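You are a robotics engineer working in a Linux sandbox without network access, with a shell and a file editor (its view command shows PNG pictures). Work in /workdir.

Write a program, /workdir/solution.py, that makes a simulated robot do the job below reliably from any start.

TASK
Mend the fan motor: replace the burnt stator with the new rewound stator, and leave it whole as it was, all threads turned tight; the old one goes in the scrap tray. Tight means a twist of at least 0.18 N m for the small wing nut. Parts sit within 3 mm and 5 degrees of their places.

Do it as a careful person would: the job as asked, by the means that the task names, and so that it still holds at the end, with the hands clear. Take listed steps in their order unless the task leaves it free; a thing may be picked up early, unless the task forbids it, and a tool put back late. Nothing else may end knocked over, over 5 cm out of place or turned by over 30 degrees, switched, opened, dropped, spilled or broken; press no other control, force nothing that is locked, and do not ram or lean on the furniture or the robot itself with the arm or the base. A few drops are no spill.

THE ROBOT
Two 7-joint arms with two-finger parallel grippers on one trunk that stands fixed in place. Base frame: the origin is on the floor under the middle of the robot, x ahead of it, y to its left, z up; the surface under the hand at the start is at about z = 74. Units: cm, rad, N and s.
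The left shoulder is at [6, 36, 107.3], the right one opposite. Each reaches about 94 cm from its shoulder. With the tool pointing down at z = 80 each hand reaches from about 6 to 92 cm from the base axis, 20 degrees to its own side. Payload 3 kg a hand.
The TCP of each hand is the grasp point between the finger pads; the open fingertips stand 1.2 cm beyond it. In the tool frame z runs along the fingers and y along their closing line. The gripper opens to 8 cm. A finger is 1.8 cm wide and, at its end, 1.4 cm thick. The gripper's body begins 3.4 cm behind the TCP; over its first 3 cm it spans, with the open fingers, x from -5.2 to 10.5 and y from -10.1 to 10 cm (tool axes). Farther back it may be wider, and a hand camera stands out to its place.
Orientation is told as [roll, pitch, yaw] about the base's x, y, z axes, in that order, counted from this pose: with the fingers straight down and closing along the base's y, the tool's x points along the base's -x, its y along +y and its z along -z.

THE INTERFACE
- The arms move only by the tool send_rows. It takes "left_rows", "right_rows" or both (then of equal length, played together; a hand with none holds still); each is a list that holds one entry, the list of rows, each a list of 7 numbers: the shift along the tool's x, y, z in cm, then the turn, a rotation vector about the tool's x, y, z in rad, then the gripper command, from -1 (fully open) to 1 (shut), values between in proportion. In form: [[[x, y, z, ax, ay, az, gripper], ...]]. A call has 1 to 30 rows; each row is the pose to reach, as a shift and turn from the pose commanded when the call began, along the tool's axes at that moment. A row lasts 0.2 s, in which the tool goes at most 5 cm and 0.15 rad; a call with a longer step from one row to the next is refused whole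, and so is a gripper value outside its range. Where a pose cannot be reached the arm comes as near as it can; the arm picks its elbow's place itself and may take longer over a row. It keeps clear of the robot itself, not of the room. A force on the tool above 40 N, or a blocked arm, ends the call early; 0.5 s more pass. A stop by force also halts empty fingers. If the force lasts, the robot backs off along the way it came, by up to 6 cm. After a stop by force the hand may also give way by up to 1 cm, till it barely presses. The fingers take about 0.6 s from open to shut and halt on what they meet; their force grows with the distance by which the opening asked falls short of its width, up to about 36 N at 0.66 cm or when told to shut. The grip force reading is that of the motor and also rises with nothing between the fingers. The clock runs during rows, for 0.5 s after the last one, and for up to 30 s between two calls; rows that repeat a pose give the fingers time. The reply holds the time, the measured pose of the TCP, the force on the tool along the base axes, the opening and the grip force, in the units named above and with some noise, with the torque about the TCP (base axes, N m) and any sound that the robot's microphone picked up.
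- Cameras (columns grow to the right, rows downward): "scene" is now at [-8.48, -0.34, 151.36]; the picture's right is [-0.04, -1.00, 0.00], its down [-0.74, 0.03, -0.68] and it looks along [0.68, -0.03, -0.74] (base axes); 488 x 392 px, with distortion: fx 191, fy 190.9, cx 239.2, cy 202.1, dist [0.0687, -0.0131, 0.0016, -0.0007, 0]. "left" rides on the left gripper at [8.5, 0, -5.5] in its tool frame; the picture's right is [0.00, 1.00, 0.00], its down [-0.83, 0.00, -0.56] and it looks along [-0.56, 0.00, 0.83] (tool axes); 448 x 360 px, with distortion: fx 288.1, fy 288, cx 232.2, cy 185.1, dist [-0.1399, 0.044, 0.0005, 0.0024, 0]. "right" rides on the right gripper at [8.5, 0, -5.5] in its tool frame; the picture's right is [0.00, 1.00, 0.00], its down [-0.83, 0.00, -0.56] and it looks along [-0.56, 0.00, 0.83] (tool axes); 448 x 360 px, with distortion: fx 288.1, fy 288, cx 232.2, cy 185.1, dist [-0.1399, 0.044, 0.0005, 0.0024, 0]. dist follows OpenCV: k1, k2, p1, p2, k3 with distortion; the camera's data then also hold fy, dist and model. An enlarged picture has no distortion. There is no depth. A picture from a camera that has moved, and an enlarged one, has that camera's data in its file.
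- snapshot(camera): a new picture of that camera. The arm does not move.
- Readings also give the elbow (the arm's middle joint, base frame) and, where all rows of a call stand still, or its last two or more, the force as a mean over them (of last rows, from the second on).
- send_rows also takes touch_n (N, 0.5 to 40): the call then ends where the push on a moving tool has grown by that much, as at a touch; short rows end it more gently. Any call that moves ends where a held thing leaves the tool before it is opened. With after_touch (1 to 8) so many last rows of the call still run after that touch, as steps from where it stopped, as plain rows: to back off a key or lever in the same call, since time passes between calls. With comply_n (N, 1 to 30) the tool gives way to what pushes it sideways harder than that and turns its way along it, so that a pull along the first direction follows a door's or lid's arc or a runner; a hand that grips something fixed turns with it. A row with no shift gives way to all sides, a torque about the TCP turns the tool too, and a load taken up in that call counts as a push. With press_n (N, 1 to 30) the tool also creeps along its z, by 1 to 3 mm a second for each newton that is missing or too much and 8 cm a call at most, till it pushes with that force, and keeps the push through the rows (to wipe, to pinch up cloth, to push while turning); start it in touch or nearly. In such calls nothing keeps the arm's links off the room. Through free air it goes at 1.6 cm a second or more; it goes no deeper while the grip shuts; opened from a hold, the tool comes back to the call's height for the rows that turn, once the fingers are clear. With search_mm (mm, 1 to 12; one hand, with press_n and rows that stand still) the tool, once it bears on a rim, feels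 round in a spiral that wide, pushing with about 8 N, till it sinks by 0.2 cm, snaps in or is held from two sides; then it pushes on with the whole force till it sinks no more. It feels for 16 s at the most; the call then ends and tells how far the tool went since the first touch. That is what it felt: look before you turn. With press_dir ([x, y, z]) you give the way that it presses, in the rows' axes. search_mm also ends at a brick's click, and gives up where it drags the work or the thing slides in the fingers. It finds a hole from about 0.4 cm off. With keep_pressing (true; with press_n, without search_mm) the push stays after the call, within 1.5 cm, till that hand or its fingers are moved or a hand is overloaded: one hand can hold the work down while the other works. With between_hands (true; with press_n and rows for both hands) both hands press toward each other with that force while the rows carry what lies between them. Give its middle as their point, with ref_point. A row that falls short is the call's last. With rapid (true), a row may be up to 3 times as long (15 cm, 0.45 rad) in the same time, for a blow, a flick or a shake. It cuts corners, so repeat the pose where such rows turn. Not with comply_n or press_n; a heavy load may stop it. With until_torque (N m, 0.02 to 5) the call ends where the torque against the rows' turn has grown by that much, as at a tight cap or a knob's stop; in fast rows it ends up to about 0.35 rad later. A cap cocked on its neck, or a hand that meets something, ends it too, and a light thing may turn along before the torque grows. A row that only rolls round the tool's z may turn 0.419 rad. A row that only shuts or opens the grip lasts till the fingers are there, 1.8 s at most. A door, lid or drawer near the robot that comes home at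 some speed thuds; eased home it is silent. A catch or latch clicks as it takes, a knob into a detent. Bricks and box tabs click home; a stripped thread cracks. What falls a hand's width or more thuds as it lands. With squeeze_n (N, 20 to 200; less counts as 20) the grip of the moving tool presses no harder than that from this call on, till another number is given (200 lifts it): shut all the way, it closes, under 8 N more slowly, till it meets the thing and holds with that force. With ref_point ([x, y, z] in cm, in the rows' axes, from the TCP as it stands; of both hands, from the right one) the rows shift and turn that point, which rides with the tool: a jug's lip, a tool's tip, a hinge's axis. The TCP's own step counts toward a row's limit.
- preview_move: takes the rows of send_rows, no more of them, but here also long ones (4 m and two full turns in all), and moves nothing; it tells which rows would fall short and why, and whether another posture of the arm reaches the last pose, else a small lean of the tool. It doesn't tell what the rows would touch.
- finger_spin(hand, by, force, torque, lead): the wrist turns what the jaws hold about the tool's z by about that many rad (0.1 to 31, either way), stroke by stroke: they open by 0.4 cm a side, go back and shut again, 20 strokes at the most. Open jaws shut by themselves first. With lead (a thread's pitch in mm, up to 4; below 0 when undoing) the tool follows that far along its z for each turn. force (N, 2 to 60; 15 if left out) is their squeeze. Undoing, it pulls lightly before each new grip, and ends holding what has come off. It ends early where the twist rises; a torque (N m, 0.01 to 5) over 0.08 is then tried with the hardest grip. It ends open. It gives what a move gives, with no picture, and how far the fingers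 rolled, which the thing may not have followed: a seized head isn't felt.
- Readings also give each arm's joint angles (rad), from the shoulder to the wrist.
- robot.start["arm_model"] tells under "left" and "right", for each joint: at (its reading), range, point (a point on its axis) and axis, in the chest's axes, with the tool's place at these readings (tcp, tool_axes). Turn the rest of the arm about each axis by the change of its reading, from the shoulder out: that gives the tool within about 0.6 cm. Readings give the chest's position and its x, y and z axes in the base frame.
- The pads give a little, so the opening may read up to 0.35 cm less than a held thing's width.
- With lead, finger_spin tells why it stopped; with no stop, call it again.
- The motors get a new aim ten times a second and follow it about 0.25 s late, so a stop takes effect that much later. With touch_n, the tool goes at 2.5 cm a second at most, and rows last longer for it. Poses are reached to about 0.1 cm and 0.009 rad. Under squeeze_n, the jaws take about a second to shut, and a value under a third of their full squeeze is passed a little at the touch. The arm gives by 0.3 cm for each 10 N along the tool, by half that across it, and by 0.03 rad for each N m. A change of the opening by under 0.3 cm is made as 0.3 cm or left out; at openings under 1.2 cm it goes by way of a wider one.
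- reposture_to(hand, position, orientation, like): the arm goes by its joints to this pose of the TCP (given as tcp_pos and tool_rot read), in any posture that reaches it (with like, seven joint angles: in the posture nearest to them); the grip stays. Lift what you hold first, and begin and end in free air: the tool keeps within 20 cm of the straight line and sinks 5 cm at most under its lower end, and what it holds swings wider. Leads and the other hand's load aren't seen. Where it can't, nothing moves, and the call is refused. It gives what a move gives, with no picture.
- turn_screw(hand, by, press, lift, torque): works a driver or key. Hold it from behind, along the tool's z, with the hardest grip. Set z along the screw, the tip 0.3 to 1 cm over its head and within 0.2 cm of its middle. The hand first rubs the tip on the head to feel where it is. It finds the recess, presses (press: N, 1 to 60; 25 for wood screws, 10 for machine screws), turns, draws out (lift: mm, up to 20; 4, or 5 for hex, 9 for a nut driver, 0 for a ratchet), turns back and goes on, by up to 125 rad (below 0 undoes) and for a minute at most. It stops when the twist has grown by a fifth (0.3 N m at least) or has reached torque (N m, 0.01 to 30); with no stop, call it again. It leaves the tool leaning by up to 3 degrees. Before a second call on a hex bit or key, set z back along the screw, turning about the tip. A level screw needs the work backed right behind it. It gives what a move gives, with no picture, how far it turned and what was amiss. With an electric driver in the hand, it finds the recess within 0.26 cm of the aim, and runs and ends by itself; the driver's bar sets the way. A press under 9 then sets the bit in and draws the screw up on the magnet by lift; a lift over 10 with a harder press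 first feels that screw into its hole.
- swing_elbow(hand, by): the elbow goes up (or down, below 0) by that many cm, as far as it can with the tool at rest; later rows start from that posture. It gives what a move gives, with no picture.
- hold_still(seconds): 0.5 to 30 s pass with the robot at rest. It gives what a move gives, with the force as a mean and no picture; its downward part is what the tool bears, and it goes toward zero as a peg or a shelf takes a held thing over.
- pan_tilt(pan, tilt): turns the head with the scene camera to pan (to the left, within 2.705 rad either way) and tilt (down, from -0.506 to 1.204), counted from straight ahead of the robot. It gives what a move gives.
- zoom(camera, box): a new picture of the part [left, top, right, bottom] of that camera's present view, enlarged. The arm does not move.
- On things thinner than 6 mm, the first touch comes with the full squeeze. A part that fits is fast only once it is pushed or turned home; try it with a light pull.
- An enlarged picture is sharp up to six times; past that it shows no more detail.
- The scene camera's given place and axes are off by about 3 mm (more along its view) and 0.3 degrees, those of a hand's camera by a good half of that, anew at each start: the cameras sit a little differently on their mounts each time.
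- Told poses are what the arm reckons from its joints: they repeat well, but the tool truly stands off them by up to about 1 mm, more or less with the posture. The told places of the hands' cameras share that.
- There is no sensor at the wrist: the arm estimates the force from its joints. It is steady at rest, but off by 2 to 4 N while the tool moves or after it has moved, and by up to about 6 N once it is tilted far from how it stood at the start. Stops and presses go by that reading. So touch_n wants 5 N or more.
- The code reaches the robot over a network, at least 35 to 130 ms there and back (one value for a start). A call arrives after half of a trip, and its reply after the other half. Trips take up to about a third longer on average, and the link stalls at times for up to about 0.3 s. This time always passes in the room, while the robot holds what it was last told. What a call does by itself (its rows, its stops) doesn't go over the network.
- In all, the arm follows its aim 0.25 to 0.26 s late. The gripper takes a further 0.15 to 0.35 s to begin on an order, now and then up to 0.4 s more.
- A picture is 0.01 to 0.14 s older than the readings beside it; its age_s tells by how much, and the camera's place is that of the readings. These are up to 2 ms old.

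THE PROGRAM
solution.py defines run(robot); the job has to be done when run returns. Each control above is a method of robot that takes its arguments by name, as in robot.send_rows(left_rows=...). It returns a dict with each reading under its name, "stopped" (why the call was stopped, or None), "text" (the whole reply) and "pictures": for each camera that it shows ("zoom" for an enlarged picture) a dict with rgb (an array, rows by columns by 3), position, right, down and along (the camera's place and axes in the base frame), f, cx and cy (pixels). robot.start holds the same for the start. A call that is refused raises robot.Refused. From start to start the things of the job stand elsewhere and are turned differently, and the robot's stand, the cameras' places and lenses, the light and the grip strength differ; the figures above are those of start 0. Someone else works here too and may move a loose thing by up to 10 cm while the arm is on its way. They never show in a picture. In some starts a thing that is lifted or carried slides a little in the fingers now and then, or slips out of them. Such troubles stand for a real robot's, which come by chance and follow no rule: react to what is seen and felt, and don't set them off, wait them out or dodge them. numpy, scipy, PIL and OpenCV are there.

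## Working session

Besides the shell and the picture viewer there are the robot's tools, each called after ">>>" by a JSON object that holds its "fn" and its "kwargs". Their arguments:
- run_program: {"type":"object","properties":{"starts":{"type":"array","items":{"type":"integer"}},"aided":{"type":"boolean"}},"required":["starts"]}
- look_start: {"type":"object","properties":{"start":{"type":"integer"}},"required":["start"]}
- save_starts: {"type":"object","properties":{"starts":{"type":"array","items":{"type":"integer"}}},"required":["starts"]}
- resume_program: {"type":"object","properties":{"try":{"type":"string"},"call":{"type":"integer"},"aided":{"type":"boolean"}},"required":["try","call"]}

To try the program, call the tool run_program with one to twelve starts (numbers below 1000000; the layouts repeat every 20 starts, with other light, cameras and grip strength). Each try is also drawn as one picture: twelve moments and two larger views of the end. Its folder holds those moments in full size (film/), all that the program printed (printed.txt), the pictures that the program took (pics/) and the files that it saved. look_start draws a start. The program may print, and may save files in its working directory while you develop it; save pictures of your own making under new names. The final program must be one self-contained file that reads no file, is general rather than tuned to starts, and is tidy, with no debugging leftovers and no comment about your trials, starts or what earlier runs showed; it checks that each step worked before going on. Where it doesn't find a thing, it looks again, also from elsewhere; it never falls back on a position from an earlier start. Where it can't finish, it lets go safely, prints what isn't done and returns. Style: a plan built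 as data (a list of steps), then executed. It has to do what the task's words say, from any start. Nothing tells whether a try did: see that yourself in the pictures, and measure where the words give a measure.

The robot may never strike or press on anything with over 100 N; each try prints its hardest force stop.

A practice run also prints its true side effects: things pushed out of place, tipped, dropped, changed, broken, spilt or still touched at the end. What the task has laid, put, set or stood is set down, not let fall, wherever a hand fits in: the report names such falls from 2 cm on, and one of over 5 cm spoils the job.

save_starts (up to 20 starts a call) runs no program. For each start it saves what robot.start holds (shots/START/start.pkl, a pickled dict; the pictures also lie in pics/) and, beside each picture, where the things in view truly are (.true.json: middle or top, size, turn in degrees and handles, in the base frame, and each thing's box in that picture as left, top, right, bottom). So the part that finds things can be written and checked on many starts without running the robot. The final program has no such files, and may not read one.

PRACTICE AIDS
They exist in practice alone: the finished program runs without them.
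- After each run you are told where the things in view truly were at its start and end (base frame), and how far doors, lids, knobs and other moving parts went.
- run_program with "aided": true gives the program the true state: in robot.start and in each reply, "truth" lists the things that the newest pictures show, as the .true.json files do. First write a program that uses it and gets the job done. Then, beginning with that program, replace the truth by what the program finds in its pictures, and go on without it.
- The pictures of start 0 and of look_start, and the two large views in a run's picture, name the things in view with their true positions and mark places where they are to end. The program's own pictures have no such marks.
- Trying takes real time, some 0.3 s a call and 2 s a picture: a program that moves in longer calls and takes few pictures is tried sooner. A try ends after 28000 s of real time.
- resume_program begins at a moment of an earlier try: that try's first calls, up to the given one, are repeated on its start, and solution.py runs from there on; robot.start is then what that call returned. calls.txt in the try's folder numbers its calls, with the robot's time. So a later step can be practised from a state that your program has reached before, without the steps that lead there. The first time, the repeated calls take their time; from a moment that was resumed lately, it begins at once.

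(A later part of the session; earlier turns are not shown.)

```bash
cd /workdir; cat src/b_shapes.py; sed -n 1,420p src/d_job.py
```

```text
# ---------------------------------------------------------------- the things

STUD_ANGLES = (0.0, 120 * DEG, 240 * DEG)
STUD_RADIUS = 8.0
STUD_TOP = 9.8
SHAFT_TOP = 11.7
CAN = 3.05
NUT_SEAT, NUT_FREE, PITCH, THREAD = 8.5, 9.1, 0.1, 6.0
LEAN = 45 * DEG
FALLEN = (90, 117)    # the tilts, in degrees, of a stator on its rim and on its side


class Spread:
    """How far a thing may be from where it is expected: sideways, in height, in tilt and in yaw."""

    def __init__(self, aside, height, tilt, yaw):
        self.aside, self.height, self.tilt, self.yaw = aside, height, tilt * DEG, yaw * DEG


ROUGH, RESTING, FLAT = Spread(2.5, 2.0, 4, 15), Spread(1.0, 0.3, 3, 12), Spread(3.0, 0.1, 0.3, 90)
HELD, SLID, SWUNG, SLIDING = Spread(0.6, 0.7, 8, 8), Spread(1.0, 2.4, 8, 8), Spread(1.2, 1.2, 35, 25), Spread(0.4, 2.0, 3, 0)
SHIFTED, CREPT, TURNED = Spread(2.0, 0.2, 1, 0), Spread(2.0, 0.2, 1, 15), Spread(2.5, 0.2, 1, 55)
SPUN, SHAFT = Spread(1.1, 0.7, 1, 90), Spread(0.8, 0.4, 0.5, 0)


@dataclass
class Shape:
    """The room a kind of thing takes, how it is held, and where it goes in the motor."""
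    columns: list             # upright cylinders: x, y, radius, top
    grip: tuple = None        # the TCP's place on it
    grip_width: float = 0.0
    opening: float = 0.0      # of the fingers as they come down
    grip_yaws: tuple = None   # None where any will do
    lean: float = 0.0         # of the hand
    seat: float = 0.0         # its height in the motor
    entry: float = 0.0        # the height at which it comes free
    rests: tuple = (0,)       # tilts in degrees at which it may lie
    waist: tuple = None       # where it is taken when the usual grip will not do

    @property
    def radius(self):
        return max(np.hypot(x, y) + radius for x, y, radius, _ in self.columns)


def studs(radius, top):
    return [(*(STUD_RADIUS * toward(angle))[:2], radius, top) for angle in STUD_ANGLES]


SHAPES = {
    'housing': Shape([(0, 0, 9.0, 5.2), (0, 0, 6.9, 6.6), (0, 9.6, 1.6, 1.2), (0, -9.6, 1.6, 1.2), *studs(0.3, STUD_TOP)]),
    'stator': Shape([(0, 0, 5.2, 3.5), (0, 0, 0.75, SHAFT_TOP)], (0, 0, 10.2), 1.5, 4.0, seat=3.0, entry=6.8,
                    rests=(0, 18, 44, *FALLEN), waist=(0, 0, 9.0)),
    'bearing': Shape([(0, 0, 1.75, 1.1)], (0, 0, 1.58), 3.4, 5.2, lean=LEAN, seat=7.2, entry=14.7,
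                     rests=(0, 90), waist=(0, 0, 0.55)),
    'ring': Shape([(0, 0, 1.5, 0.7)], (0, 0, 1.58), 2.9, 4.8, lean=LEAN, seat=8.3, entry=14.7,
                  rests=(0, 90), waist=(0, 0, 0.35)),
    'cover': Shape([(0, 0, 7.2, 3.2), (0, 0, 2.3, 5.0), *studs(1.0, 3.3)], (0, 0, 4.95), 4.55, 6.5, lean=LEAN, seat=5.2, entry=11.2,
                   rests=(0, 22, 44)),
    'capacitor': Shape([(0, 0, 1.2, 1.6), (CAN, 0, 1.45, 5.2)], (CAN, 0, 3.4), 2.7, 4.6, (0.0,), seat=10.2, entry=14.7,
                       rests=(0, 90, -90, 180), waist=(CAN, 0, 3.8)),
    'nut': Shape([(0, 0, 1.7, 1.8)], (0, 0, 2.0), 3.3, 4.6, (90 * DEG, -90 * DEG), seat=NUT_SEAT, entry=STUD_TOP,
                 rests=(0, 92, 118, 180), waist=(0, 0, 1.2)),
    'tray': Shape([(0, 0, 8, 0.4), *[(x, y, 2.0, 3.0) for x in np.arange(-6, 7, 2) for y in np.arange(-6.5, 7, 1.85) if max(abs(x), abs(y)) > 5.9]]),
    'leaflet': Shape([(x + 1.5, y, 1.5, min(2 * x + 1.5, 26.5)) for x in np.arange(0, 18, 1.5) for y in range(-20, 21, 2)]),
    'block': Shape([(0, 0, 7.8, 2.6)]),
    'lump': Shape([(0, 0, 3.5, 2.6)]),
}


class Thing:
    def __init__(self, name, kind, pose, mounted=False):
        self.name, self.kind, self.shape = name, kind, SHAPES[kind]
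        self.pose, self.spread, self.mounted = pose, ROUGH, mounted
        self.baulked = False    # whether it has just met something on its way down to the mat

    def underside(self):
        """Points all over the thing's footprint, in its own frame."""
        turn = np.array([toward(a) for a in np.arange(0, 2 * np.pi, 0.15)])
        return np.vstack([(x, y, 0) + r * turn for x, y, radius, _ in self.shape.columns for r in np.arange(radius, 0, -0.6)])


class Terrain:
    """The heights of everything on the bench, each thing grown sideways by its margin."""
    CELL, LOW, CELLS = 0.2, vec(-10, -100), (650, 1000)

    def __init__(self, margins, table):
        self.height = np.full(self.CELLS, table, np.float32)
        columns = [(thing.pose @ vec(x, y, top) + up(radius * np.sin(thing.pose.tilt) * (thing.pose.tilt > 40 * DEG)), radius + margin)
                   for thing, margin in margins.items() for x, y, radius, top in thing.shape.columns]
        for top, radius in sorted(columns, key=lambda column: column[0][2]):
            row, column = np.round((top[:2] - self.LOW) / self.CELL).astype(int)
            cv2.circle(self.height, (int(column), int(row)), round(radius / self.CELL), float(max(top[2], table)), -1)

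    def under(self, points):
        cells = np.clip(np.round((points[..., :2] - self.LOW) / self.CELL).astype(int), 0, np.array(self.CELLS) - 1)
        return self.height[cells[..., 0], cells[..., 1]]

    def overlap(self, points):
        """How far the points would have to rise to be above it all."""
        return float((self.under(points) - points[..., 2]).max())

    def clearance(self, pose, hand):
        """How far the hand is above it all. The ends of its fingers may touch what a thing lies on."""
        return -self.overlap(pose @ hand + np.maximum(hand[:, 2:] - 0.3, 0) * up(1))


# ---------------------------------------------------------------- the bench

MARGINS = (2.0, 1.2, 0.6, 0.2)
HEAVIEST = 18    # N: more than any one part weighs
STATIONS = ((0, 0), None, (-8, 20), (-8, -20), (14, 8), (-14, 0))


class Bench:
    """Knows where the things are, and moves the hands among them."""

    def __init__(self, robot):
        self.link = Link(robot)
        self.arms = [Arm(self.link, 'left'), Arm(self.link, 'right')]
        self.eyes = {arm: Camera(self.link, arm.side, arm) for arm in self.arms}
        self.head = Camera(self.link, 'scene')
        self.table = 74.0
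        self.heights = []   # of the bench, from each measure of the motor
        self.room = None    # for each cell of AREA, its distance from the bench's edge
        self.things = {}
        self.places = {}    # where the parts belong, in the housing's frame
        self.knocks = []    # where a hand has met something
        self.blind = []     # poses of a hand from which a loose thing was not seen where it lay
        self.searches = 0
        self.used = deque(maxlen=6)    # the latest poses in which a fallen thing was taken or let go

    # ---- where things are

    @property
    def housing(self):
        return self.things['housing']

    def add(self, name, kind, pose, mounted=False):
        self.things[name] = Thing(name, kind, pose, mounted)
        return self.things[name]

    def others(self, thing):
        for arm in self.arms:
            if arm.load:
                arm.load.pose = arm.pose @ arm.hold.inv()
        return [other for other in self.things.values() if other is not thing]

    def terrain(self, margin, without=(), floor=-1.0, berth=0.0, trim=0.0):
        """The things that no hand holds, with the margin round each.

        Loose parts get a further berth. Things that are known only roughly are trimmed.
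        """
        left_out = [*without, *(arm.load for arm in self.arms)]
        return Terrain({thing: margin + berth * (thing.name in self.places and not thing.mounted) - trim * (thing.kind not in OUTLINES)
                        for thing in self.things.values() if thing not in left_out}, self.table + floor)

    def place_of(self, thing):
        return self.housing.pose @ self.places[thing.name]

    def note(self, thing, pose, spread):
        """Notes where a thing is. With nothing but the mat under it, it does not stand aslant."""
        free = self.terrain(0.5, [thing]).under(pose @ thing.underside()).max() < self.table
        thing.pose, thing.spread = levelled(thing.kind, pose, free * 20 * DEG), spread

    def measure(self, arm, thing, spread=None):
        """Measures the thing with that hand's camera. Tells whether it is seen."""
        others = self.others(thing)
        pose = self.eyes[arm].measure(thing.kind, thing.pose, spread or thing.spread, others)
        if pose:
            self.note(thing, pose, RESTING)
        return bool(pose)

    def see_load(self, arm):
        """Measures how the thing sits in the fingers, farther afield while it does not fit well. Tells whether it is seen."""
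        thing, others = arm.load, self.others(arm.load)
        least = OUTLINES[thing.kind].least
        best, guess = least, thing.pose
        for spread in (HELD, SLID, SWUNG):
            score, pose = self.eyes[arm].fit(thing.kind, guess, spread, others)
            if score > best:
                best, thing.pose = score + 0.03, pose
            if best > least + 0.12:
                break
        arm.take(thing)
        return best > least

    def check_load(self, arm):
        if not self.see_load(arm):
            raise Trouble(f'the {arm.load.name} is not seen in the fingers')

    def move_motor(self, point, yaw):
        shift = upright(level(point) + up(self.table), yaw) @ upright(self.housing.pose.p, self.housing.pose.yaw).inv()
        for thing in self.things.values():
            if thing.mounted:
                thing.pose = shift @ thing.pose

    def see_motor(self, arm, spread=CREPT):
        """Measures the motor, which may creep in its cradle, by its cover or else by its housing. That also tells the bench's height."""
        part = self.things['cover'] if self.things['cover'].mounted else self.housing
        pose = self.eyes[arm].measure(part.kind, self.place_of(part), spread, self.others(part))
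        if not pose:
            raise Trouble('the motor is not seen')
        self.heights.append(pose.p[2] - part.shape.seat)
        self.table = float(np.median(self.heights))
        self.move_motor(pose.p, pose.yaw)

    def inspect(self, thing, spread=None):
        """Measures a thing from above, or looks for it."""
        for _ in range(3):
            if self.measure(self.look_over(thing.pose.p, 27), thing, spread):
                return
            self.find(thing)
        raise Trouble(f'the {thing.name} is not seen from above')

    # ---- searching

    def look_over(self, point, height):
        """Brings a free hand's camera over the point, or as near as it gets. Tells the arm."""
        for arm in sorted(self.arms, key=lambda arm: norm(arm.shoulder - point)):
            x, y = np.clip(point[0], 36, 70), np.clip(point[1] * arm.sign + 4, -12, 50) * arm.sign
            pose = hand_pose((x, y, self.table + height), arm.sign * 90 * DEG, 40 * DEG)
            if not arm.load and self.reaches(arm, [pose]):
                self.travel(arm, pose, 8)
                return arm
        raise Trouble('no hand can look there')

    def oddities(self, camera, known):
        """The camera's view of the bench, and the cells that show neither the mat nor a known thing."""
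        view = camera.look(AREA[::20, ::20].reshape(-1, 3) + up(self.table))
        shown, mat = bare_mat(view, AREA + up(self.table))
        if self.room is None:
            self.room = bench_of(mat)
        odd = shown & ~mat & (self.room > 1.5)
        screens = [(t.pose, [(x, y, radius, -2, top) for x, y, radius, top in t.shape.columns]) for t in known]
        odd[odd] = ~screened(AREA[odd] + up(self.table), view.pose.p, screens + view.screens, 0.55)
        return view, odd

    def nooks(self, thing, spacing):
        """Points on and close round the things near this one's last place, each at the height of what is there."""
        floors = cv2.morphologyEx(self.terrain(0, [thing], 0).under(AREA), cv2.MORPH_OPEN, np.ones((9, 9)))
        near = (self.terrain(4.5, [thing], 0).under(AREA) > self.table + 0.1) & (norm(AREA - level(thing.pose.p)) < 17)
        step = round(spacing / GRID)
        return (AREA + floors[..., None] * up(1))[::step, ::step][near[::step, ::step]]

    def sightings(self, camera, thing, support):
        """Scored poses in which the camera sees such a thing: on the open mat, in its place, and on or by other things."""
        others, extent = self.others(thing), OUTLINES[thing.kind].extent
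        reach, rests = 0.6 * extent + 1.5, thing.shape.rests if thing.name in self.places else (0,)
        view, odd = self.oddities(camera, [other for other in others if other.kind in OUTLINES])

        def spotted(points, count):
            points = sorted(filter(view.shows, points), key=lambda point: norm(level(point - thing.pose.p)))
            return (camera.spot(thing.kind, point, reach, rests, self.table, self.room, others) for point in points[:count])

        blots = blobs(odd, 0.45 * extent, reach)
        yield from spotted([view.ground(view.project(point + up(self.table)), self.table + support) for point in blots], 8)
        if thing.name in self.places:
            way, floor = (thing.shape.entry - thing.shape.seat) / 2, (thing.pose @ OUTLINES[thing.kind].points)[:, 2].min()
            yield camera.fit(thing.kind, self.place_of(thing).moved(up(way)), Spread(max(extent / 2, 0.8), way + 0.5, 12, 180), others)
            yield from spotted([level(thing.pose.p) + up(max(floor, self.table)), *self.nooks(thing, max(1.2 * reach, 4.8))], 30)

    def lookouts(self, thing, camera):
        """That camera as it stands, then cameras over the thing's last place, in the head and round about. No two searches look alike."""
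        if camera:
            yield camera
        self.searches += 1
        point = thing.pose.p + 4 * toward(2.4 * self.searches)
        for station in STATIONS:
            if station is None:
                self.clear_hands()
            yield self.eyes[self.look_over(point + (*station, 0), 30)] if station else self.head

    def may_lie(self, thing, pose):
        """Whether the thing can be there: not where its twin is, and on the bench if it is big and has fallen over."""
        outline, twins = OUTLINES[thing.kind], [other.pose for other in self.others(thing) if other.kind == thing.kind]
        if not outline.small and pose.tilt > 75 * DEG and abs((pose @ outline.points)[:, 2].min() - self.table) > 1.5:
            return False
        return all(norm(level(pose @ outline.middle - twin @ outline.middle)) > 0.8 * outline.extent for twin in twins)

    def find(self, thing, camera=None, support=0.0):
        """Looks for the thing. A faint likeness of a part counts only once other views have shown no better one."""
        outline = OUTLINES[thing.kind]
        best, pose, doubt = outline.least, None, 0.1 * (thing.name in self.places)
        for camera in self.lookouts(thing, camera):
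            for score, option in self.sightings(camera, thing, support):
                if score > best and self.may_lie(thing, option):
                    best, pose = score, option
                if best > outline.least + 0.2 - doubt / 2:
                    break
            if pose and best > outline.least + doubt:
                return self.note_find(thing, pose)
            doubt = max(doubt - 0.05, 0)
        raise Trouble(f'the {thing.name} is not to be seen')

    def note_find(self, thing, pose):
        period = OUTLINES[thing.kind].period
        if pose.tilt < 30 * DEG and period:
            pose = pose @ upright(up(0), wrap(pose.yaw, thing.pose.yaw, period) - pose.yaw)
        self.note(thing, pose, ROUGH)
        if thing.name in self.places:
            thing.mounted = norm(level(pose.p - self.place_of(thing).p)) < 0.6 and pose.tilt < 20 * DEG

    # ---- moving about

    def other(self, arm):
        return self.arms[arm is self.arms[0]]

    def travel(self, arm, goal, opening=None):
        """Goes to the goal, no higher over the things than it has to."""
        if goal is not arm.home:
            self.rest(self.other(arm))
        points, headroom = hand_points(max(arm.width, opening or 0)), 2.2
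        if arm.load:
            points = np.vstack([points, arm.hold.inv() @ arm.load.underside()])
            headroom = 1.2 + arm.load.shape.radius * np.sin(arm.load.pose.tilt)    # a tilted load may swing down
        terrain = self.terrain(1.2, berth=0 if arm.load else 6)
        route = arm.route(arm.pose, goal)
        need = np.array([pose.p[2] + terrain.overlap(pose @ points) + headroom for pose in route])
        apart = abs(np.arange(len(route))[:, None] - np.arange(len(route)))
        heights = (need - 0.8 * np.maximum(apart - 4, 0)).max(1)
        route = [pose.moved(up(max(height - pose.p[2], 0))) for pose, height in zip(route, heights)]
        if route[0].p[2] > arm.pose.p[2] + 0.3:
            arm.go(route[0], 2.5)
        if opening is not None:
            arm.opening = opening
        arm.follow(route[2:-1:2] + route[-1:], 3.5)
        if route[-1].p[2] > goal.p[2] + 0.1 and goal is not arm.home:
            arm.go(goal, 1.5)

    def rest(self, arm):
        if not arm.at_home:
            with suppress(Shortfall):
                self.travel(arm, arm.home)
            arm.unwind()

    def clear_hands(self):
        for arm in self.arms:
            self.rest(arm)

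    def reaches(self, arm, poses):
        self.rest(self.other(arm))
        if arm.contorted and not arm.load:
            self.rest(arm)
        return arm.reaches(poses)

    def effort(self, arm, pose):
        """How awkward the pose is for the arm."""
        leaning = pose.R[2, 2] > -0.87 and pose.R[2, 0] > 0
        yaw = arm.yaw_of(pose) * arm.sign / DEG
        awkward = abs(yaw - 90) / 45 if leaning else abs(yaw + 30) / 135
        stretch = norm(level(pose.p - arm.shoulder))
        if abs(yaw + 50) > 174 or stretch > 80 or pose.p[1] * arm.sign < -28:
            return np.inf
        if awkward > 1.01:
            awkward = 2.5 if -0.97 < pose.R[2, 2] < -0.75 else np.inf
        wrist = pose @ up(-21)
        cramped, far_out = max(32 - norm(level(wrist - arm.shoulder)), 0), max(abs(wrist[1]) - 52, 0)
        return awkward ** 2 + stretch / 30 + cramped / 2 + far_out / 4

    def blindness(self, pose):
        """What it costs that the camera has missed a thing, once or more, with the hand about there."""
        misses = sum(norm(level(pose.p - old.p)) < 2 and norm(level(pose @ EYE - old @ EYE)) < 4.5 for old in self.blind)
        return 5 * misses if misses < 2 else np.inf

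    def grips(self, thing):
        """Ways to hold the thing: arms, with tool poses in the thing's own frame."""
        shape = thing.shape
        yaws = shape.grip_yaws or np.arange(0, 360, 10) * DEG - thing.pose.yaw
        return [(arm, hand_pose(shape.grip, yaw, shape.lean)) for arm in self.arms for yaw in yaws]

    def crowding(self, thing):
        """A function that rates a pose of the hand, opened for that thing, by how near it comes to the other things.

        Over the motor's axis the shaft does not count: there the hand leans so as to pass close by it.
        """
        hand, shafts = hand_points(thing.shape.opening), [other for other in self.others(thing) if other.kind == 'stator' and other.mounted]
        aside, on_axis = ([self.terrain(margin, [thing, *more]) for margin in MARGINS] for more in ([], shafts))

        def rate(pose):
            terrains = on_axis if norm(level(pose.p - self.housing.pose.p)) < 0.8 and pose.R[2, 0] > 0.6 else aside
            return next((0.3 * k * k for k, terrain in enumerate(terrains) if terrain.clearance(pose, hand) > MARGINS[k] / 2), np.inf)

        return rate

    def choose(self, thing, targets, ways):
        """An arm, a hold and one of the targets, with room for the hand at both ends. None if there is no such way."""
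        crowding, options, best = self.crowding(thing), [], []
        for arm, hold in ways:
            source = thing.pose @ hold
            start = 0 if arm.load else self.effort(arm, source) + crowding(source) + self.blindness(source)
            if start < np.inf:
                options += [(start + cost + self.effort(arm, target @ hold), arm, hold, target) for cost, target in targets]
        for cost, arm, hold, target in sorted(options, key=first):
            if cost >= (best[-1][0] if len(best) == 80 else np.inf):
                break
            best = sorted(best + [(cost + crowding(target @ hold), arm, hold, target)], key=first)[:80]
        for cost, arm, hold, target in best[:3] + best[3::6]:
            source, goal = thing.pose @ hold, target @ hold
            if cost < np.inf and self.reaches(arm, [source.moved(up(8)), source, source.moved(up(8)), goal.moved(up(8)), goal]):
                return arm, hold, target
        return None

    def free_points(self, thing):
        """Points on the mat with their costs, which grow with the way from the motor and near the edge and other things."""
        radius = thing.shape.radius
        heights = self.terrain(0, [thing]).under(AREA) - self.table
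        to_any, to_tall = (depth_within(heights < height) for height in (0, 4.5))
        costs = norm(AREA - level(self.place_of(thing).p)) / 20
        to_knocks = [(norm(AREA - level(point)), 14) for point in self.knocks]
        for distance, wanted in ((self.room, 16), (to_any - radius, 7), (to_tall, 12), *to_knocks):
            costs += (np.maximum(wanted - distance, 0) / 5) ** 2
        usable = (to_any > radius + 1.2) & (self.room > radius + 1)
        usable, costs, points = (grid[::7, ::7] for grid in (usable, costs, AREA + up(self.table)))
        return sorted(zip(costs[usable], points[usable]), key=first)[:120]

    def spots(self, thing):
        return [(cost + abs(turn) / 3, upright(point, thing.pose.yaw + turn))
                for cost, point in self.free_points(thing) for turn in np.arange(-90, 91, 30) * DEG]

    def seats(self, thing):
        """The place where the thing is to end, in each of the turns that it may have there."""
        place = upright(self.things['tray'].pose.p + up(0.4)) if thing.name == 'burnt stator' else self.place_of(thing)
        turns = [0.0] if thing.kind in ('cover', 'capacitor') else np.arange(-180, 180, 15) * DEG
        return [(0.0, place.turned(turn)) for turn in turns]

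    # ---- taking and setting down

    def hover(self, thing):
        """How far over its hold a thing is looked at."""
        if thing.mounted and thing.shape.lean:
            return self.table + 18.5 - thing.pose.p[2] - thing.shape.grip[2]
        return {'nut': 4.5, 'cover': 9.0}.get(thing.kind, 6.5)

    def see_under(self, arm, thing):
        """Measures the thing under the hand, or else finds it. Tells whether it was seen at once."""
        before, outlook = thing.pose, arm.pose
        if self.measure(arm, thing):
            return True
        self.find(thing, self.eyes[arm])
        if norm(thing.pose.p - before.p) < 1 and not thing.mounted:
            self.blind.append(outlook)
        return False

    def look_down_on(self, arm, thing, hold):
        """Hovers over the hold and measures the thing from there. Tells whether it lies as was thought."""
        before = thing.pose
        self.travel(arm, (thing.pose @ hold).moved(up(self.hover(thing))), thing.shape.opening)
        seen = self.see_under(arm, thing)
        far, bent = before.gap(thing.pose)
        return seen and far < 1.2 and bent < 10 * DEG

    def way_for(self, thing, targets):
        """An arm, a hold and one of the targets. A thing that lies badly for that is first set right."""
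        for _ in range(6):
            way = thing.pose.tilt < 40 * DEG and self.choose(thing, targets(thing), self.grips(thing))
            if way:
                return way
            if not thing.mounted:
                self.set_right(thing)
        raise Trouble(f'no hand has room to move the {thing.name}')

    def approach(self, thing, targets):
        """Brings a hand over the thing, ready to take it to one of the targets."""
        for _ in range(4):
            arm, hold, target = self.way_for(thing, targets)
            if self.look_down_on(arm, thing, hold):
                return arm, hold, target
        raise Trouble(f'the {thing.name} does not lie ready to be taken')

    def grasp(self, arm, thing, hold):
        def pose():
            held = thing.pose @ hold
            return hand_pose(held.p, held.yaw, thing.shape.lean) if thing.pose.tilt < 6 * DEG else held

        touched = arm.go(pose().moved(up(2.2)), 0.5, touch_n=12)
        if not (touched or thing.mounted or self.see_under(arm, thing)):
            raise Trouble(f'the {thing.name} was not seen under the hand')
        if touched or arm.follow([pose().moved(up(2.2)), pose().moved(up(0.25))], 0.5, touch_n=12):
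            raise Trouble(f'the fingers met something at the {thing.name}')
        self.shut_on(arm, thing, pose())

    def shut_on(self, arm, thing, pose, any_width=False):
        arm.settle(pose, 0.07)
        arm.set_fingers(0)
        if not (self.grips_now(arm, thing) or any_width and arm.width > 0.15):
            raise Trouble(f'the fingers missed the {thing.name}')
        arm.take(thing)

    def grips_now(self, arm, thing):
        return abs(arm.width - thing.shape.grip_width) < 0.3

    def lift(self, arm):
        """Draws the load straight up, off whatever it sits on."""
        thing, start = arm.load, arm.pose
        clear = self.table + thing.shape.entry + 0.8 - (start @ arm.hold.inv()).p[2] if thing.mounted else 3.0
        if arm.go(start.moved(up(0.8)), 0.3, touch_n=12 if thing.kind == 'nut' else 35):
            self.let_go(arm)
            raise Trouble(f'the {thing.name} does not come free')
        arm.go(start.moved(up(max(clear, 1.5))), 1.2)
        if arm.force[2] < -HEAVIEST:
            self.touch_down(arm, start)
            self.let_go(arm)
            raise Trouble(f'something came up with the {thing.name}')
        thing.mounted = False

    def pick_up(self, arm, thing, hold):
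        self.grasp(arm, thing, hold)
        self.lift(arm)
        self.check_load(arm)

    def release(self, arm):
        """Lets the load go and rises. Tells whether it is seen where it was left."""
        thing = arm.load
        thing.pose, arm.load = arm.pose @ arm.hold.inv(), None
        arm.set_fingers(thing.shape.opening)
        arm.shift(up(self.hover(thing)))
        return self.measure(arm, thing)

    def touch_down(self, arm, goal):
        """Lowers the hand to the goal, or till it is sure to bear on something."""
        for newtons in (6, 9, 12):
            arm.go(goal.moved(up(-0.6)), 0.12, touch_n=newtons)
            if arm.pose.p[2] < goal.p[2] + 0.35:
                return

    def set_down(self, arm, target):
```

```bash
cd /workdir; sed -n 420,780p src/d_job.py
```

```text
    def set_down(self, arm, target):
        """A load that touches too early at two spots in a row hangs lower than it seems, and is let go as it bears."""
        thing = arm.load
        self.travel(arm, (target @ arm.hold).moved(up(1.5)))
        seen = self.see_load(arm)
        goal = target @ arm.hold
        goal = goal.moved(up(max(self.table + tip_depth(goal) - goal.p[2], 0)))
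        arm.go(goal.moved(up(0.8)), 0.7)
        self.touch_down(arm, goal)
        thing.baulked = seen and arm.pose.p[2] > goal.p[2] + 0.7 and not thing.baulked
        if thing.baulked:
            raise Knock(f'the {thing.name} met something on its way down', arm.pose.p)
        if not self.release(arm):
            self.find(thing, self.eyes[arm])

    def target_for_load(self, arm, targets):
        way = self.choose(arm.load, targets(arm.load), [(arm, arm.hold)])
        return way and way[2]

    def lay_aside(self, arm):
        target = arm.load.pose.tilt < 20 * DEG and self.target_for_load(arm, self.spots)
        if not target:
            return self.tip_up(arm)
        self.set_down(arm, target)

    # ---- a thing that has fallen over, or lies too close to another

    def first_with_room(self, thing, options):
        """Of options (cost, arm, tool pose, opening), the best for which the hand has room and reach. Those used lately are left out."""
        options, tried = sorted((option for option in options if option[0] < np.inf), key=first), list(self.used)
        for terrain in (self.terrain(0.2, [thing], 0.15, trim=trim) for trim in (0, 1.2, 2.4)):
            for _, arm, pose, opening in options:
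                if len(tried) > 40 or any(arm is other and norm(pose.p - old.p) < 2 and pose.gap(old)[1] < 17 * DEG for other, old in tried):
                    continue
                if terrain.clearance(pose, hand_points(opening)) > 0:
                    if self.reaches(arm, [pose.moved(up(8)), pose]):
                        return arm, pose, opening
                    tried.append((arm, pose))
        self.used.clear()
        self.blind.clear()
        raise Trouble(f'no hand has room to set the {thing.name} right')

    def rim_grips(self, stator):
        """Holds across the top of a fallen stator's disc. They serve only to carry it to where there is room at its shaft."""
        upward = level(stator.pose.R[2]) / norm(level(stator.pose.R[2]))
        for arm, across in product(self.arms, (up(1), up(-1))):
            pose = stator.pose @ Pose(up(2.2) + 3.9 * upward, np.array([np.cross(upward, across), across, -upward]).T)
            yield 40 + self.effort(arm, pose), arm, pose, 7.0

    def odd_grips(self, thing):
        """Holds with a level closing line, down to what the thing lies on. Those cost least in which it can best be stood up."""
        points, (wings, _, axis) = thing.pose @ OUTLINES[thing.kind].points, thing.pose.R.T
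        waist, floor = thing.pose @ vec(*(thing.shape.waist or thing.shape.grip)), points[:, 2].min()
        across = np.cross(up(1), axis) if abs(axis[2]) < 0.9 else wings
        if thing.kind == 'stator' and thing.pose.tilt > 75 * DEG:
            yield from self.rim_grips(thing)
        for turn, lean, aside in product(np.arange(0, 360, 15) * DEG, np.arange(-30, 50, 10) * DEG, np.arange(-2, 2.1, 0.4)):
            yaw = np.arctan2(across[1], across[0]) + turn
            pose = hand_pose(waist + aside * toward(yaw), yaw, lean)
            pose = pose.moved(up(max(floor + tip_depth(pose) + 0.05 - waist[2], 0)))
            (x, y, z), (off, _, ahead) = (pose.inv() @ points).T, pose.inv() @ waist
            y, between_pads = y[(abs(x) < 1.1) & (z < TIP)], (abs(x) < 0.7) & (z < TIP - 0.2)
            in_palm = (z < np.where(abs(x) < 3, -3, -4)) & (x > -5.8)
            if between_pads.sum() > min(0.08 * len(points), 15) and np.ptp(y) < 6.8 and not in_palm.any():
                pose = pose.moved(pose.R[:, 1] * (y.min() + y.max()) / 2)
                top = pose.R.T @ axis
                lean_back = np.clip(np.arctan2(top[0], -top[2]), -30 * DEG, 50 * DEG)
                tilt_left = np.arccos(np.clip(top @ (np.sin(lean_back), 0, -np.cos(lean_back)), -1, np.cos(15 * DEG)))
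                cost = 10 * tilt_left + 2 * abs(lean) + 6 * abs(top[1]) + abs(np.sin(2 * turn)) + 3 * abs(off) + 3 * max(ahead - 0.7, 0)
                for arm in self.arms:
                    yield cost + self.blindness(pose) + self.effort(arm, pose), arm, pose, np.ptp(y) + 1.2

    def set_right(self, thing):
        """Takes the thing any way that there is room for, and stands it on a free spot."""
        arm, pose, _ = self.first_with_room(thing, self.odd_grips(thing))
        if not self.look_down_on(arm, thing, thing.pose.inv() @ pose):
            return
        arm, pose, opening = self.first_with_room(thing, self.odd_grips(thing))
        self.used.append((arm, pose))
        self.travel(arm, pose.moved(up(self.hover(thing))), opening)
        arm.go(pose.moved(up(2.2)), 0.5, touch_n=12)
        arm.settle(pose.moved(up(2.0)), 0.07)
        if pose.p[2] - tip_depth(pose) < self.table + 0.3:
            self.touch_down(arm, pose)
            arm.ease()
        else:
            arm.go(pose, 0.3, touch_n=8)
        self.shut_on(arm, thing, arm.pose, any_width=True)
        self.lift(arm)
        self.see_load(arm)
        self.tip_up(arm)

    def tip_up(self, arm):
        """Sets the load down as nearly upright as the hand can lean, on a free spot from which it can go to its seat."""
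        thing, crowding, options = arm.load, self.crowding(arm.load), []

        def rating(hand, pose):
            effort = self.effort(hand, pose)
            return effort + crowding(pose) if effort < 9 else np.inf

        onward = [(hand, hold) for hand, hold in self.grips(thing)[::1 if thing.shape.grip_yaws else 3]
                  if any(rating(hand, seat @ hold) < np.inf for _, seat in self.seats(thing))]
        for (cost, point), yaw in product(self.free_points(thing)[:90:3], np.arange(-135, 136, 45) * DEG):
            poses = [hand_pose(point, yaw, lean * DEG) for lean in range(-40, 61, 5)]
            lying = [pose @ arm.hold.inv() for pose in poses]
            steepest = min(lying, key=lambda pose: pose.tilt)
            ways = [(hand, upright(point, steepest.yaw) @ hold) for hand, hold in onward]
            if steepest.tilt > 40 * DEG and OUTLINES[thing.kind].small:    # it stays lying, and has to be taken once more
                ways = [(hand, hand_pose(point + up(1.5), np.arctan2(*-steepest.R[1::-1, 2]), -30 * DEG)) for hand in self.arms]
            by_hand = [min([9, *(rating(hand, pose) for hand, pose in ways if hand is either)]) for either in self.arms]
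            cost += min(by_hand) + max(by_hand) / 4
            for pose, turned in zip(poses, lying):
                pose = pose.moved(up(max(point[2] - (turned @ OUTLINES[thing.kind].points)[:, 2].min(), tip_depth(pose))))
                aslant = 12 * max(turned.tilt, 8 * DEG) + 8 * (turned.tilt > 22 * DEG)
                options.append((cost + aslant + abs(pose.R[2, 0]) + self.effort(arm, pose), arm, pose, arm.width + 1.5))
        _, goal, opening = self.first_with_room(thing, options)
        self.used.append((arm, goal))
        self.travel(arm, goal.moved(up(2)))
        if thing.kind == 'nut':    # pressed down aslant, it would swing over between its wing tips
            arm.go(goal.moved(up(0.2)), 0.2, touch_n=12)
        else:
            self.touch_down(arm, goal)
        thing.pose, arm.load = arm.pose @ arm.hold.inv(), None
        arm.set_fingers(min(opening, 8))
        arm.shift(up(6))
        arm.set_fingers(8)
        self.find(thing, self.eyes[arm])

    # ---- after a mishap

    def let_go(self, arm):
        """Opens the fingers a little and draws the hand up."""
        if arm.load:
            arm.load.pose, arm.load = arm.pose @ arm.hold.inv(), None
        arm.ease()
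        arm.set_fingers(min(arm.width + 1.5, 8))
        arm.shift(up(3), slack=4)

    def has_lost(self, arm, thing):
        """Whether the fingers are empty, or may have shut on the shaft in place of a thing that sits round it."""
        return arm.width < 0.12 or thing.mounted and thing.kind in ('cover', 'ring', 'bearing') and not self.grips_now(arm, thing)

    def free_hands(self):
        """Sets down what is held, and tells what was lost."""
        lost = []
        for arm in self.arms:
            thing = arm.load
            if thing and self.has_lost(arm, thing):
                lost.append(thing)
            elif thing and not (thing.kind == 'bearing' and thing.mounted and thing.pose.p[2] < self.table + thing.shape.entry - 0.3):
                self.lift(arm)
                self.lay_aside(arm)
            if arm.pose.gap(arm.home)[0] > 3:
                self.let_go(arm)
        return lost

    def recover(self, trouble):
        """Frees the hands and finds what they have lost. After a knock, looks whether a tall part near it has been moved."""
        knocked = isinstance(trouble, Knock)
        if knocked:
            self.knocks.append(trouble.point)
        lost = self.free_hands()
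        if isinstance(trouble, Shortfall):
            self.clear_hands()
        for thing in lost:
            self.find(thing)
            if thing.name == 'burnt stator':
                self.inspect(self.things['tray'], FLAT)
        for thing in self.things.values() if knocked else ():
            if thing.kind in ('capacitor', 'cover', 'stator') and not thing.mounted and norm(level(thing.pose.p - trouble.point)) < 25:
                self.inspect(thing)


# ---------------------------------------------------------------- the job

NUTS = ('first nut', 'second nut', 'third nut')
SWING, RUN_UP = 95 * DEG, 24 * DEG
CRANK_GAP, CRANK_HEIGHT = 1.2, 1.9
DEEP_GRIP = 1.05


class Job(Bench):
    def __init__(self, robot):
        super().__init__(robot)
        self.turns = dict.fromkeys(NUTS, 0.0)    # how far each nut is off its seat

    # ---- looking round

    def prepare(self):
        for arm in self.arms:
            self.eyes[arm].calibrate()
            arm.shift(up(max(arm.home.p[2] - arm.pose.p[2], 0)))
        self.clear_hands()

    def discover(self, name, kind, support):
        """Finds a thing that has not been seen yet, resting that high over the bench."""
        thing = Thing(name, kind, upright((55, 0, self.table)))
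        self.things.pop(name, None)
        self.clear_hands()
        self.find(thing, self.head, support)
        return self.add(name, kind, upright(level(thing.pose.p) + up(self.table + support), thing.pose.yaw))

    def survey_motor(self):
        self.things, self.places = {'leaflet': self.things['leaflet']}, {}
        cover = self.discover('cover', 'cover', SHAPES['cover'].seat)
        arm = self.look_over(cover.pose.p, 23)
        if not self.measure(arm, cover, Spread(2.5, 2.0, 1, 60)):
            raise Trouble('the cover is not seen from above')
        self.table = cover.pose.p[2] - cover.shape.seat
        self.heights = [self.table]
        motor = upright(level(cover.pose.p) + up(self.table), wrap(cover.pose.yaw, 0, 120 * DEG))
        parts = {'housing': 'housing', 'burnt stator': 'stator', 'bearing': 'bearing', 'thrust ring': 'ring', 'cover': 'cover',
                 'capacitor': 'capacitor', **dict.fromkeys(NUTS, 'nut')}
        for name, kind in parts.items():
            aside = STUD_RADIUS * toward(STUD_ANGLES[NUTS.index(name)]) if kind == 'nut' else 0
            self.places[name] = upright(aside + up(SHAPES[kind].seat))
            self.add(name, kind, motor @ self.places[name], True).spread = RESTING
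        capacitor = self.things['capacitor']
        guesses = [capacitor.pose.turned(turn * DEG) for turn in range(0, 360, 30)]
        score, capacitor.pose = max((self.eyes[arm].fit('capacitor', guess, RESTING, self.others(capacitor)) for guess in guesses), key=first)
        if score < OUTLINES['capacitor'].least:
            raise Trouble('the capacitor is not seen')

    def survey_bench(self):
        self.places.pop('rewound stator', None)
        tray, stator = self.discover('tray', 'tray', 0.0), self.discover('rewound stator', 'stator', 1.0)
        self.inspect(tray, FLAT)
        self.inspect(stator)
        if stator.pose.p[2] > self.table + 0.9:
            self.add('block', 'block', upright(level(stator.pose.p) + up(self.table)))
        self.clear_hands()
        self.places['rewound stator'] = self.places['burnt stator']
        for number, point in enumerate(blobs(self.oddities(self.head, self.others(None))[1], 4, 2)):
            self.add(f'lump {number}', 'lump', upright(point + up(self.table)))

    def note_turn(self, name):
        """Notes from close by which way a part points, so as to put it back the same way."""
        thing = self.things[name]
        self.approach(thing, self.spots)
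        self.places[name] = upright(self.places[name].p, thing.pose.yaw - self.housing.pose.yaw)

    # ---- the wing nuts

    def nut_hand(self, nut):
        """An arm, and the yaw at which its fingers close along the rim of the cover at that stud."""
        place = self.place_of(nut)
        outward = np.arctan2(*(place.p - self.housing.pose.p)[1::-1])
        options = []
        for arm in self.arms:
            for middle in (outward, outward + np.pi):
                poses = [self.wrench_pose(place, middle + turn) for turn in (0, -SWING, SWING)]
                efforts = [self.effort(arm, pose) for pose in poses]
                if max(efforts) < np.inf and abs(arm.yaw_of(poses[0]) - arm.middle_yaw) + SWING + RUN_UP < np.pi:
                    options.append((efforts[0] / 4 + norm(level(place.p - arm.shoulder)) / 10, arm, middle, poses))
        for _, arm, middle, poses in sorted(options, key=first):
            if self.reaches(arm, poses):
                return arm, middle
        raise Trouble(f'no hand can work the {nut.name}')

    def see_stud(self, arm, nut, kind, guess, spread, others):
        """Measures a nut or its bare stud, and learns from it how the motor is turned."""
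        pose = self.eyes[arm].measure(kind, guess, spread, others)
        if pose:
            motor = self.housing.pose
            self.move_motor(motor.p, motor.yaw + np.cross(self.place_of(nut).p - motor.p, pose.p - motor.p)[2] / STUD_RADIUS ** 2)
        return pose

    def see_nut(self, arm, nut, middle):
        """Measures a nut on its stud, from a side that shows its wings, and tells how high it sits."""
        heading, turns = nut.pose.yaw, self.turns[nut.name]
        for yaw in sorted(middle + vec(0, -55, 55) * DEG, key=lambda yaw: max(abs(np.cos(yaw - heading)), 0.6)):
            self.travel(arm, hand_pose(self.place_of(nut).p + up(6.2), yaw), nut.shape.opening)
            self.see_motor(arm, SHIFTED)
            pose = self.see_stud(arm, nut, 'nut', upright(self.place_of(nut).p + up(PITCH * turns), heading), SPUN, self.others(nut))
            if pose:
                nut.pose = pose
                self.turns[nut.name] = min(turns + wrap(pose.yaw - heading, 0, np.pi) / (2 * np.pi), THREAD) if turns else 0.0
                return pose.p[2] - self.table
        expected = self.place_of(nut).p
        self.see_motor(self.look_over(self.housing.pose.p, 23), TURNED)
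        if norm(self.place_of(nut).p - expected) < 0.7:
            self.find(nut)
        raise Trouble(f'the {nut.name} is not seen on its stud')

    def crank(self, arm, nut, yaw, angle):
        """Runs the nut along its thread, with the shut fingers circling the stud behind a wing."""
        way, stud = np.sign(angle), nut.pose.p
        wing = wrap(nut.pose.yaw, 0, np.pi)
        start, end = wing - way * 90 * DEG, wing + angle - way * 60 * DEG
        path = []
        for phase in np.linspace(start, end, int(abs(end - start) / (30 * DEG)) + 2):
            radii = np.linspace(1, 3.2, 111)
            beyond = np.maximum(radii[:, None] * abs(toward(phase - yaw))[:2] - (0.9, 1.4), 0)
            radius = radii[np.argmax(norm(beyond) >= CRANK_GAP)]
            rise = NUT_SEAT + PITCH * np.clip(self.turns[nut.name] + (phase - start) / (2 * np.pi), 0, THREAD)
            path.append(hand_pose(level(stud) + radius * toward(phase) + up(self.table + rise + CRANK_HEIGHT), yaw))
        arm.opening = 0
        arm.go(path[0].moved(up(4.5)))
        arm.go(path[0], 1.2)
        self.turns[nut.name] = min(self.turns[nut.name] + angle / (2 * np.pi), THREAD)
        nut.pose = upright(level(stud) + up(path[-1].p[2] - CRANK_HEIGHT), wing + angle)
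        arm.follow(path[1:] + [path[-1], path[-1].moved(up(2))])

    def wrench_pose(self, nut_pose, yaw):
        """The fingers flat on the wings, with the hand leaning outward so that it swings over the shaft."""
        outward = level(nut_pose.p - self.housing.pose.p)
        lean = spin(8 * DEG * np.cross(up(1), outward / norm(outward)))
        return Pose(nut_pose.p + up(1.3), lean) @ hand_pose(up(0.85), yaw)

    def wrench(self, name, angle, step, limit=np.inf):
        """Turns the nut in steps, by that angle or till the twist reaches the limit. Tells whether it did reach it."""
        nut, way = self.things[name], np.sign(angle)
        arm, middle = self.nut_hand(nut)
        self.see_nut(arm, nut, middle)
        idle, twists, rest = [], [], abs(angle)
        while rest > 0:
            yaw = wrap(nut.pose.yaw, middle - way * (SWING - 90 * DEG), np.pi)
            grip = self.wrench_pose(nut.pose, yaw)
            if not idle:
                for share in np.linspace(1, 0, 4):
                    pose = self.wrench_pose(nut.pose, yaw + way * share * RUN_UP).moved(up(2 + 1.5 * share))
                    arm.follow(arm.route(arm.pose, pose, 4, 8 * DEG)[1:])
                    idle.append(arm.twist)
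            arm.follow(arm.route(arm.pose, grip, 0.8, 8 * DEG)[1:])
            arm.settle(grip, 0.07)
            arm.set_fingers(0)
            if not 0.15 < arm.width < 1.0:
                raise Trouble(f'the fingers do not lie flat on the {name}')
            stroke = min(rest, SWING - way * (yaw - middle))
            for turn in np.linspace(0, stroke, max(int(np.ceil(stroke / step - 0.01)), 1) + 1)[1:]:
                pose = self.wrench_pose(nut.pose, yaw + way * turn)
                arm.follow(arm.route(arm.pose, pose, 1, 8 * DEG)[1:] + [pose])
                twists.append(-way * (arm.twist - np.mean(idle)))
                tight = twists[-1] > limit + 0.25 or sum(twists[-3:]) > 3 * limit
                if tight:
                    break
            nut.pose = upright(nut.pose.p, yaw + way * turn)
            self.turns[name] += way * turn / (2 * np.pi)
            arm.set_fingers(nut.shape.opening)
            rest = 0 if tight else rest - stroke
        arm.shift(up(2.5))
        return tight

    def slacken(self, name):
        self.wrench(name, 120 * DEG, 60 * DEG)

    def unscrew(self, name):
        nut = self.things[name]
        if not nut.mounted:
            return self.take_off(name)
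        arm, middle = self.nut_hand(nut)
        height = self.see_nut(arm, nut, middle)
        for _ in range(3):
            turns = np.ceil(max(THREAD - self.turns[name], (NUT_FREE - height) / PITCH, 2))
            self.crank(arm, nut, middle, 2 * np.pi * turns + (middle + 78 * DEG - nut.pose.yaw) % np.pi)
            height = self.see_nut(arm, nut, middle)
            yaw = wrap(nut.pose.yaw + 90 * DEG, middle, np.pi)
            if height > NUT_FREE - 0.2 and abs(yaw - middle) < 60 * DEG:
                self.pick_up(arm, nut, nut.pose.inv() @ hand_pose(nut.pose @ vec(*nut.shape.grip), yaw))
                return self.lay_aside(arm)
        raise Trouble(f'the {name} does not come up its stud')
```

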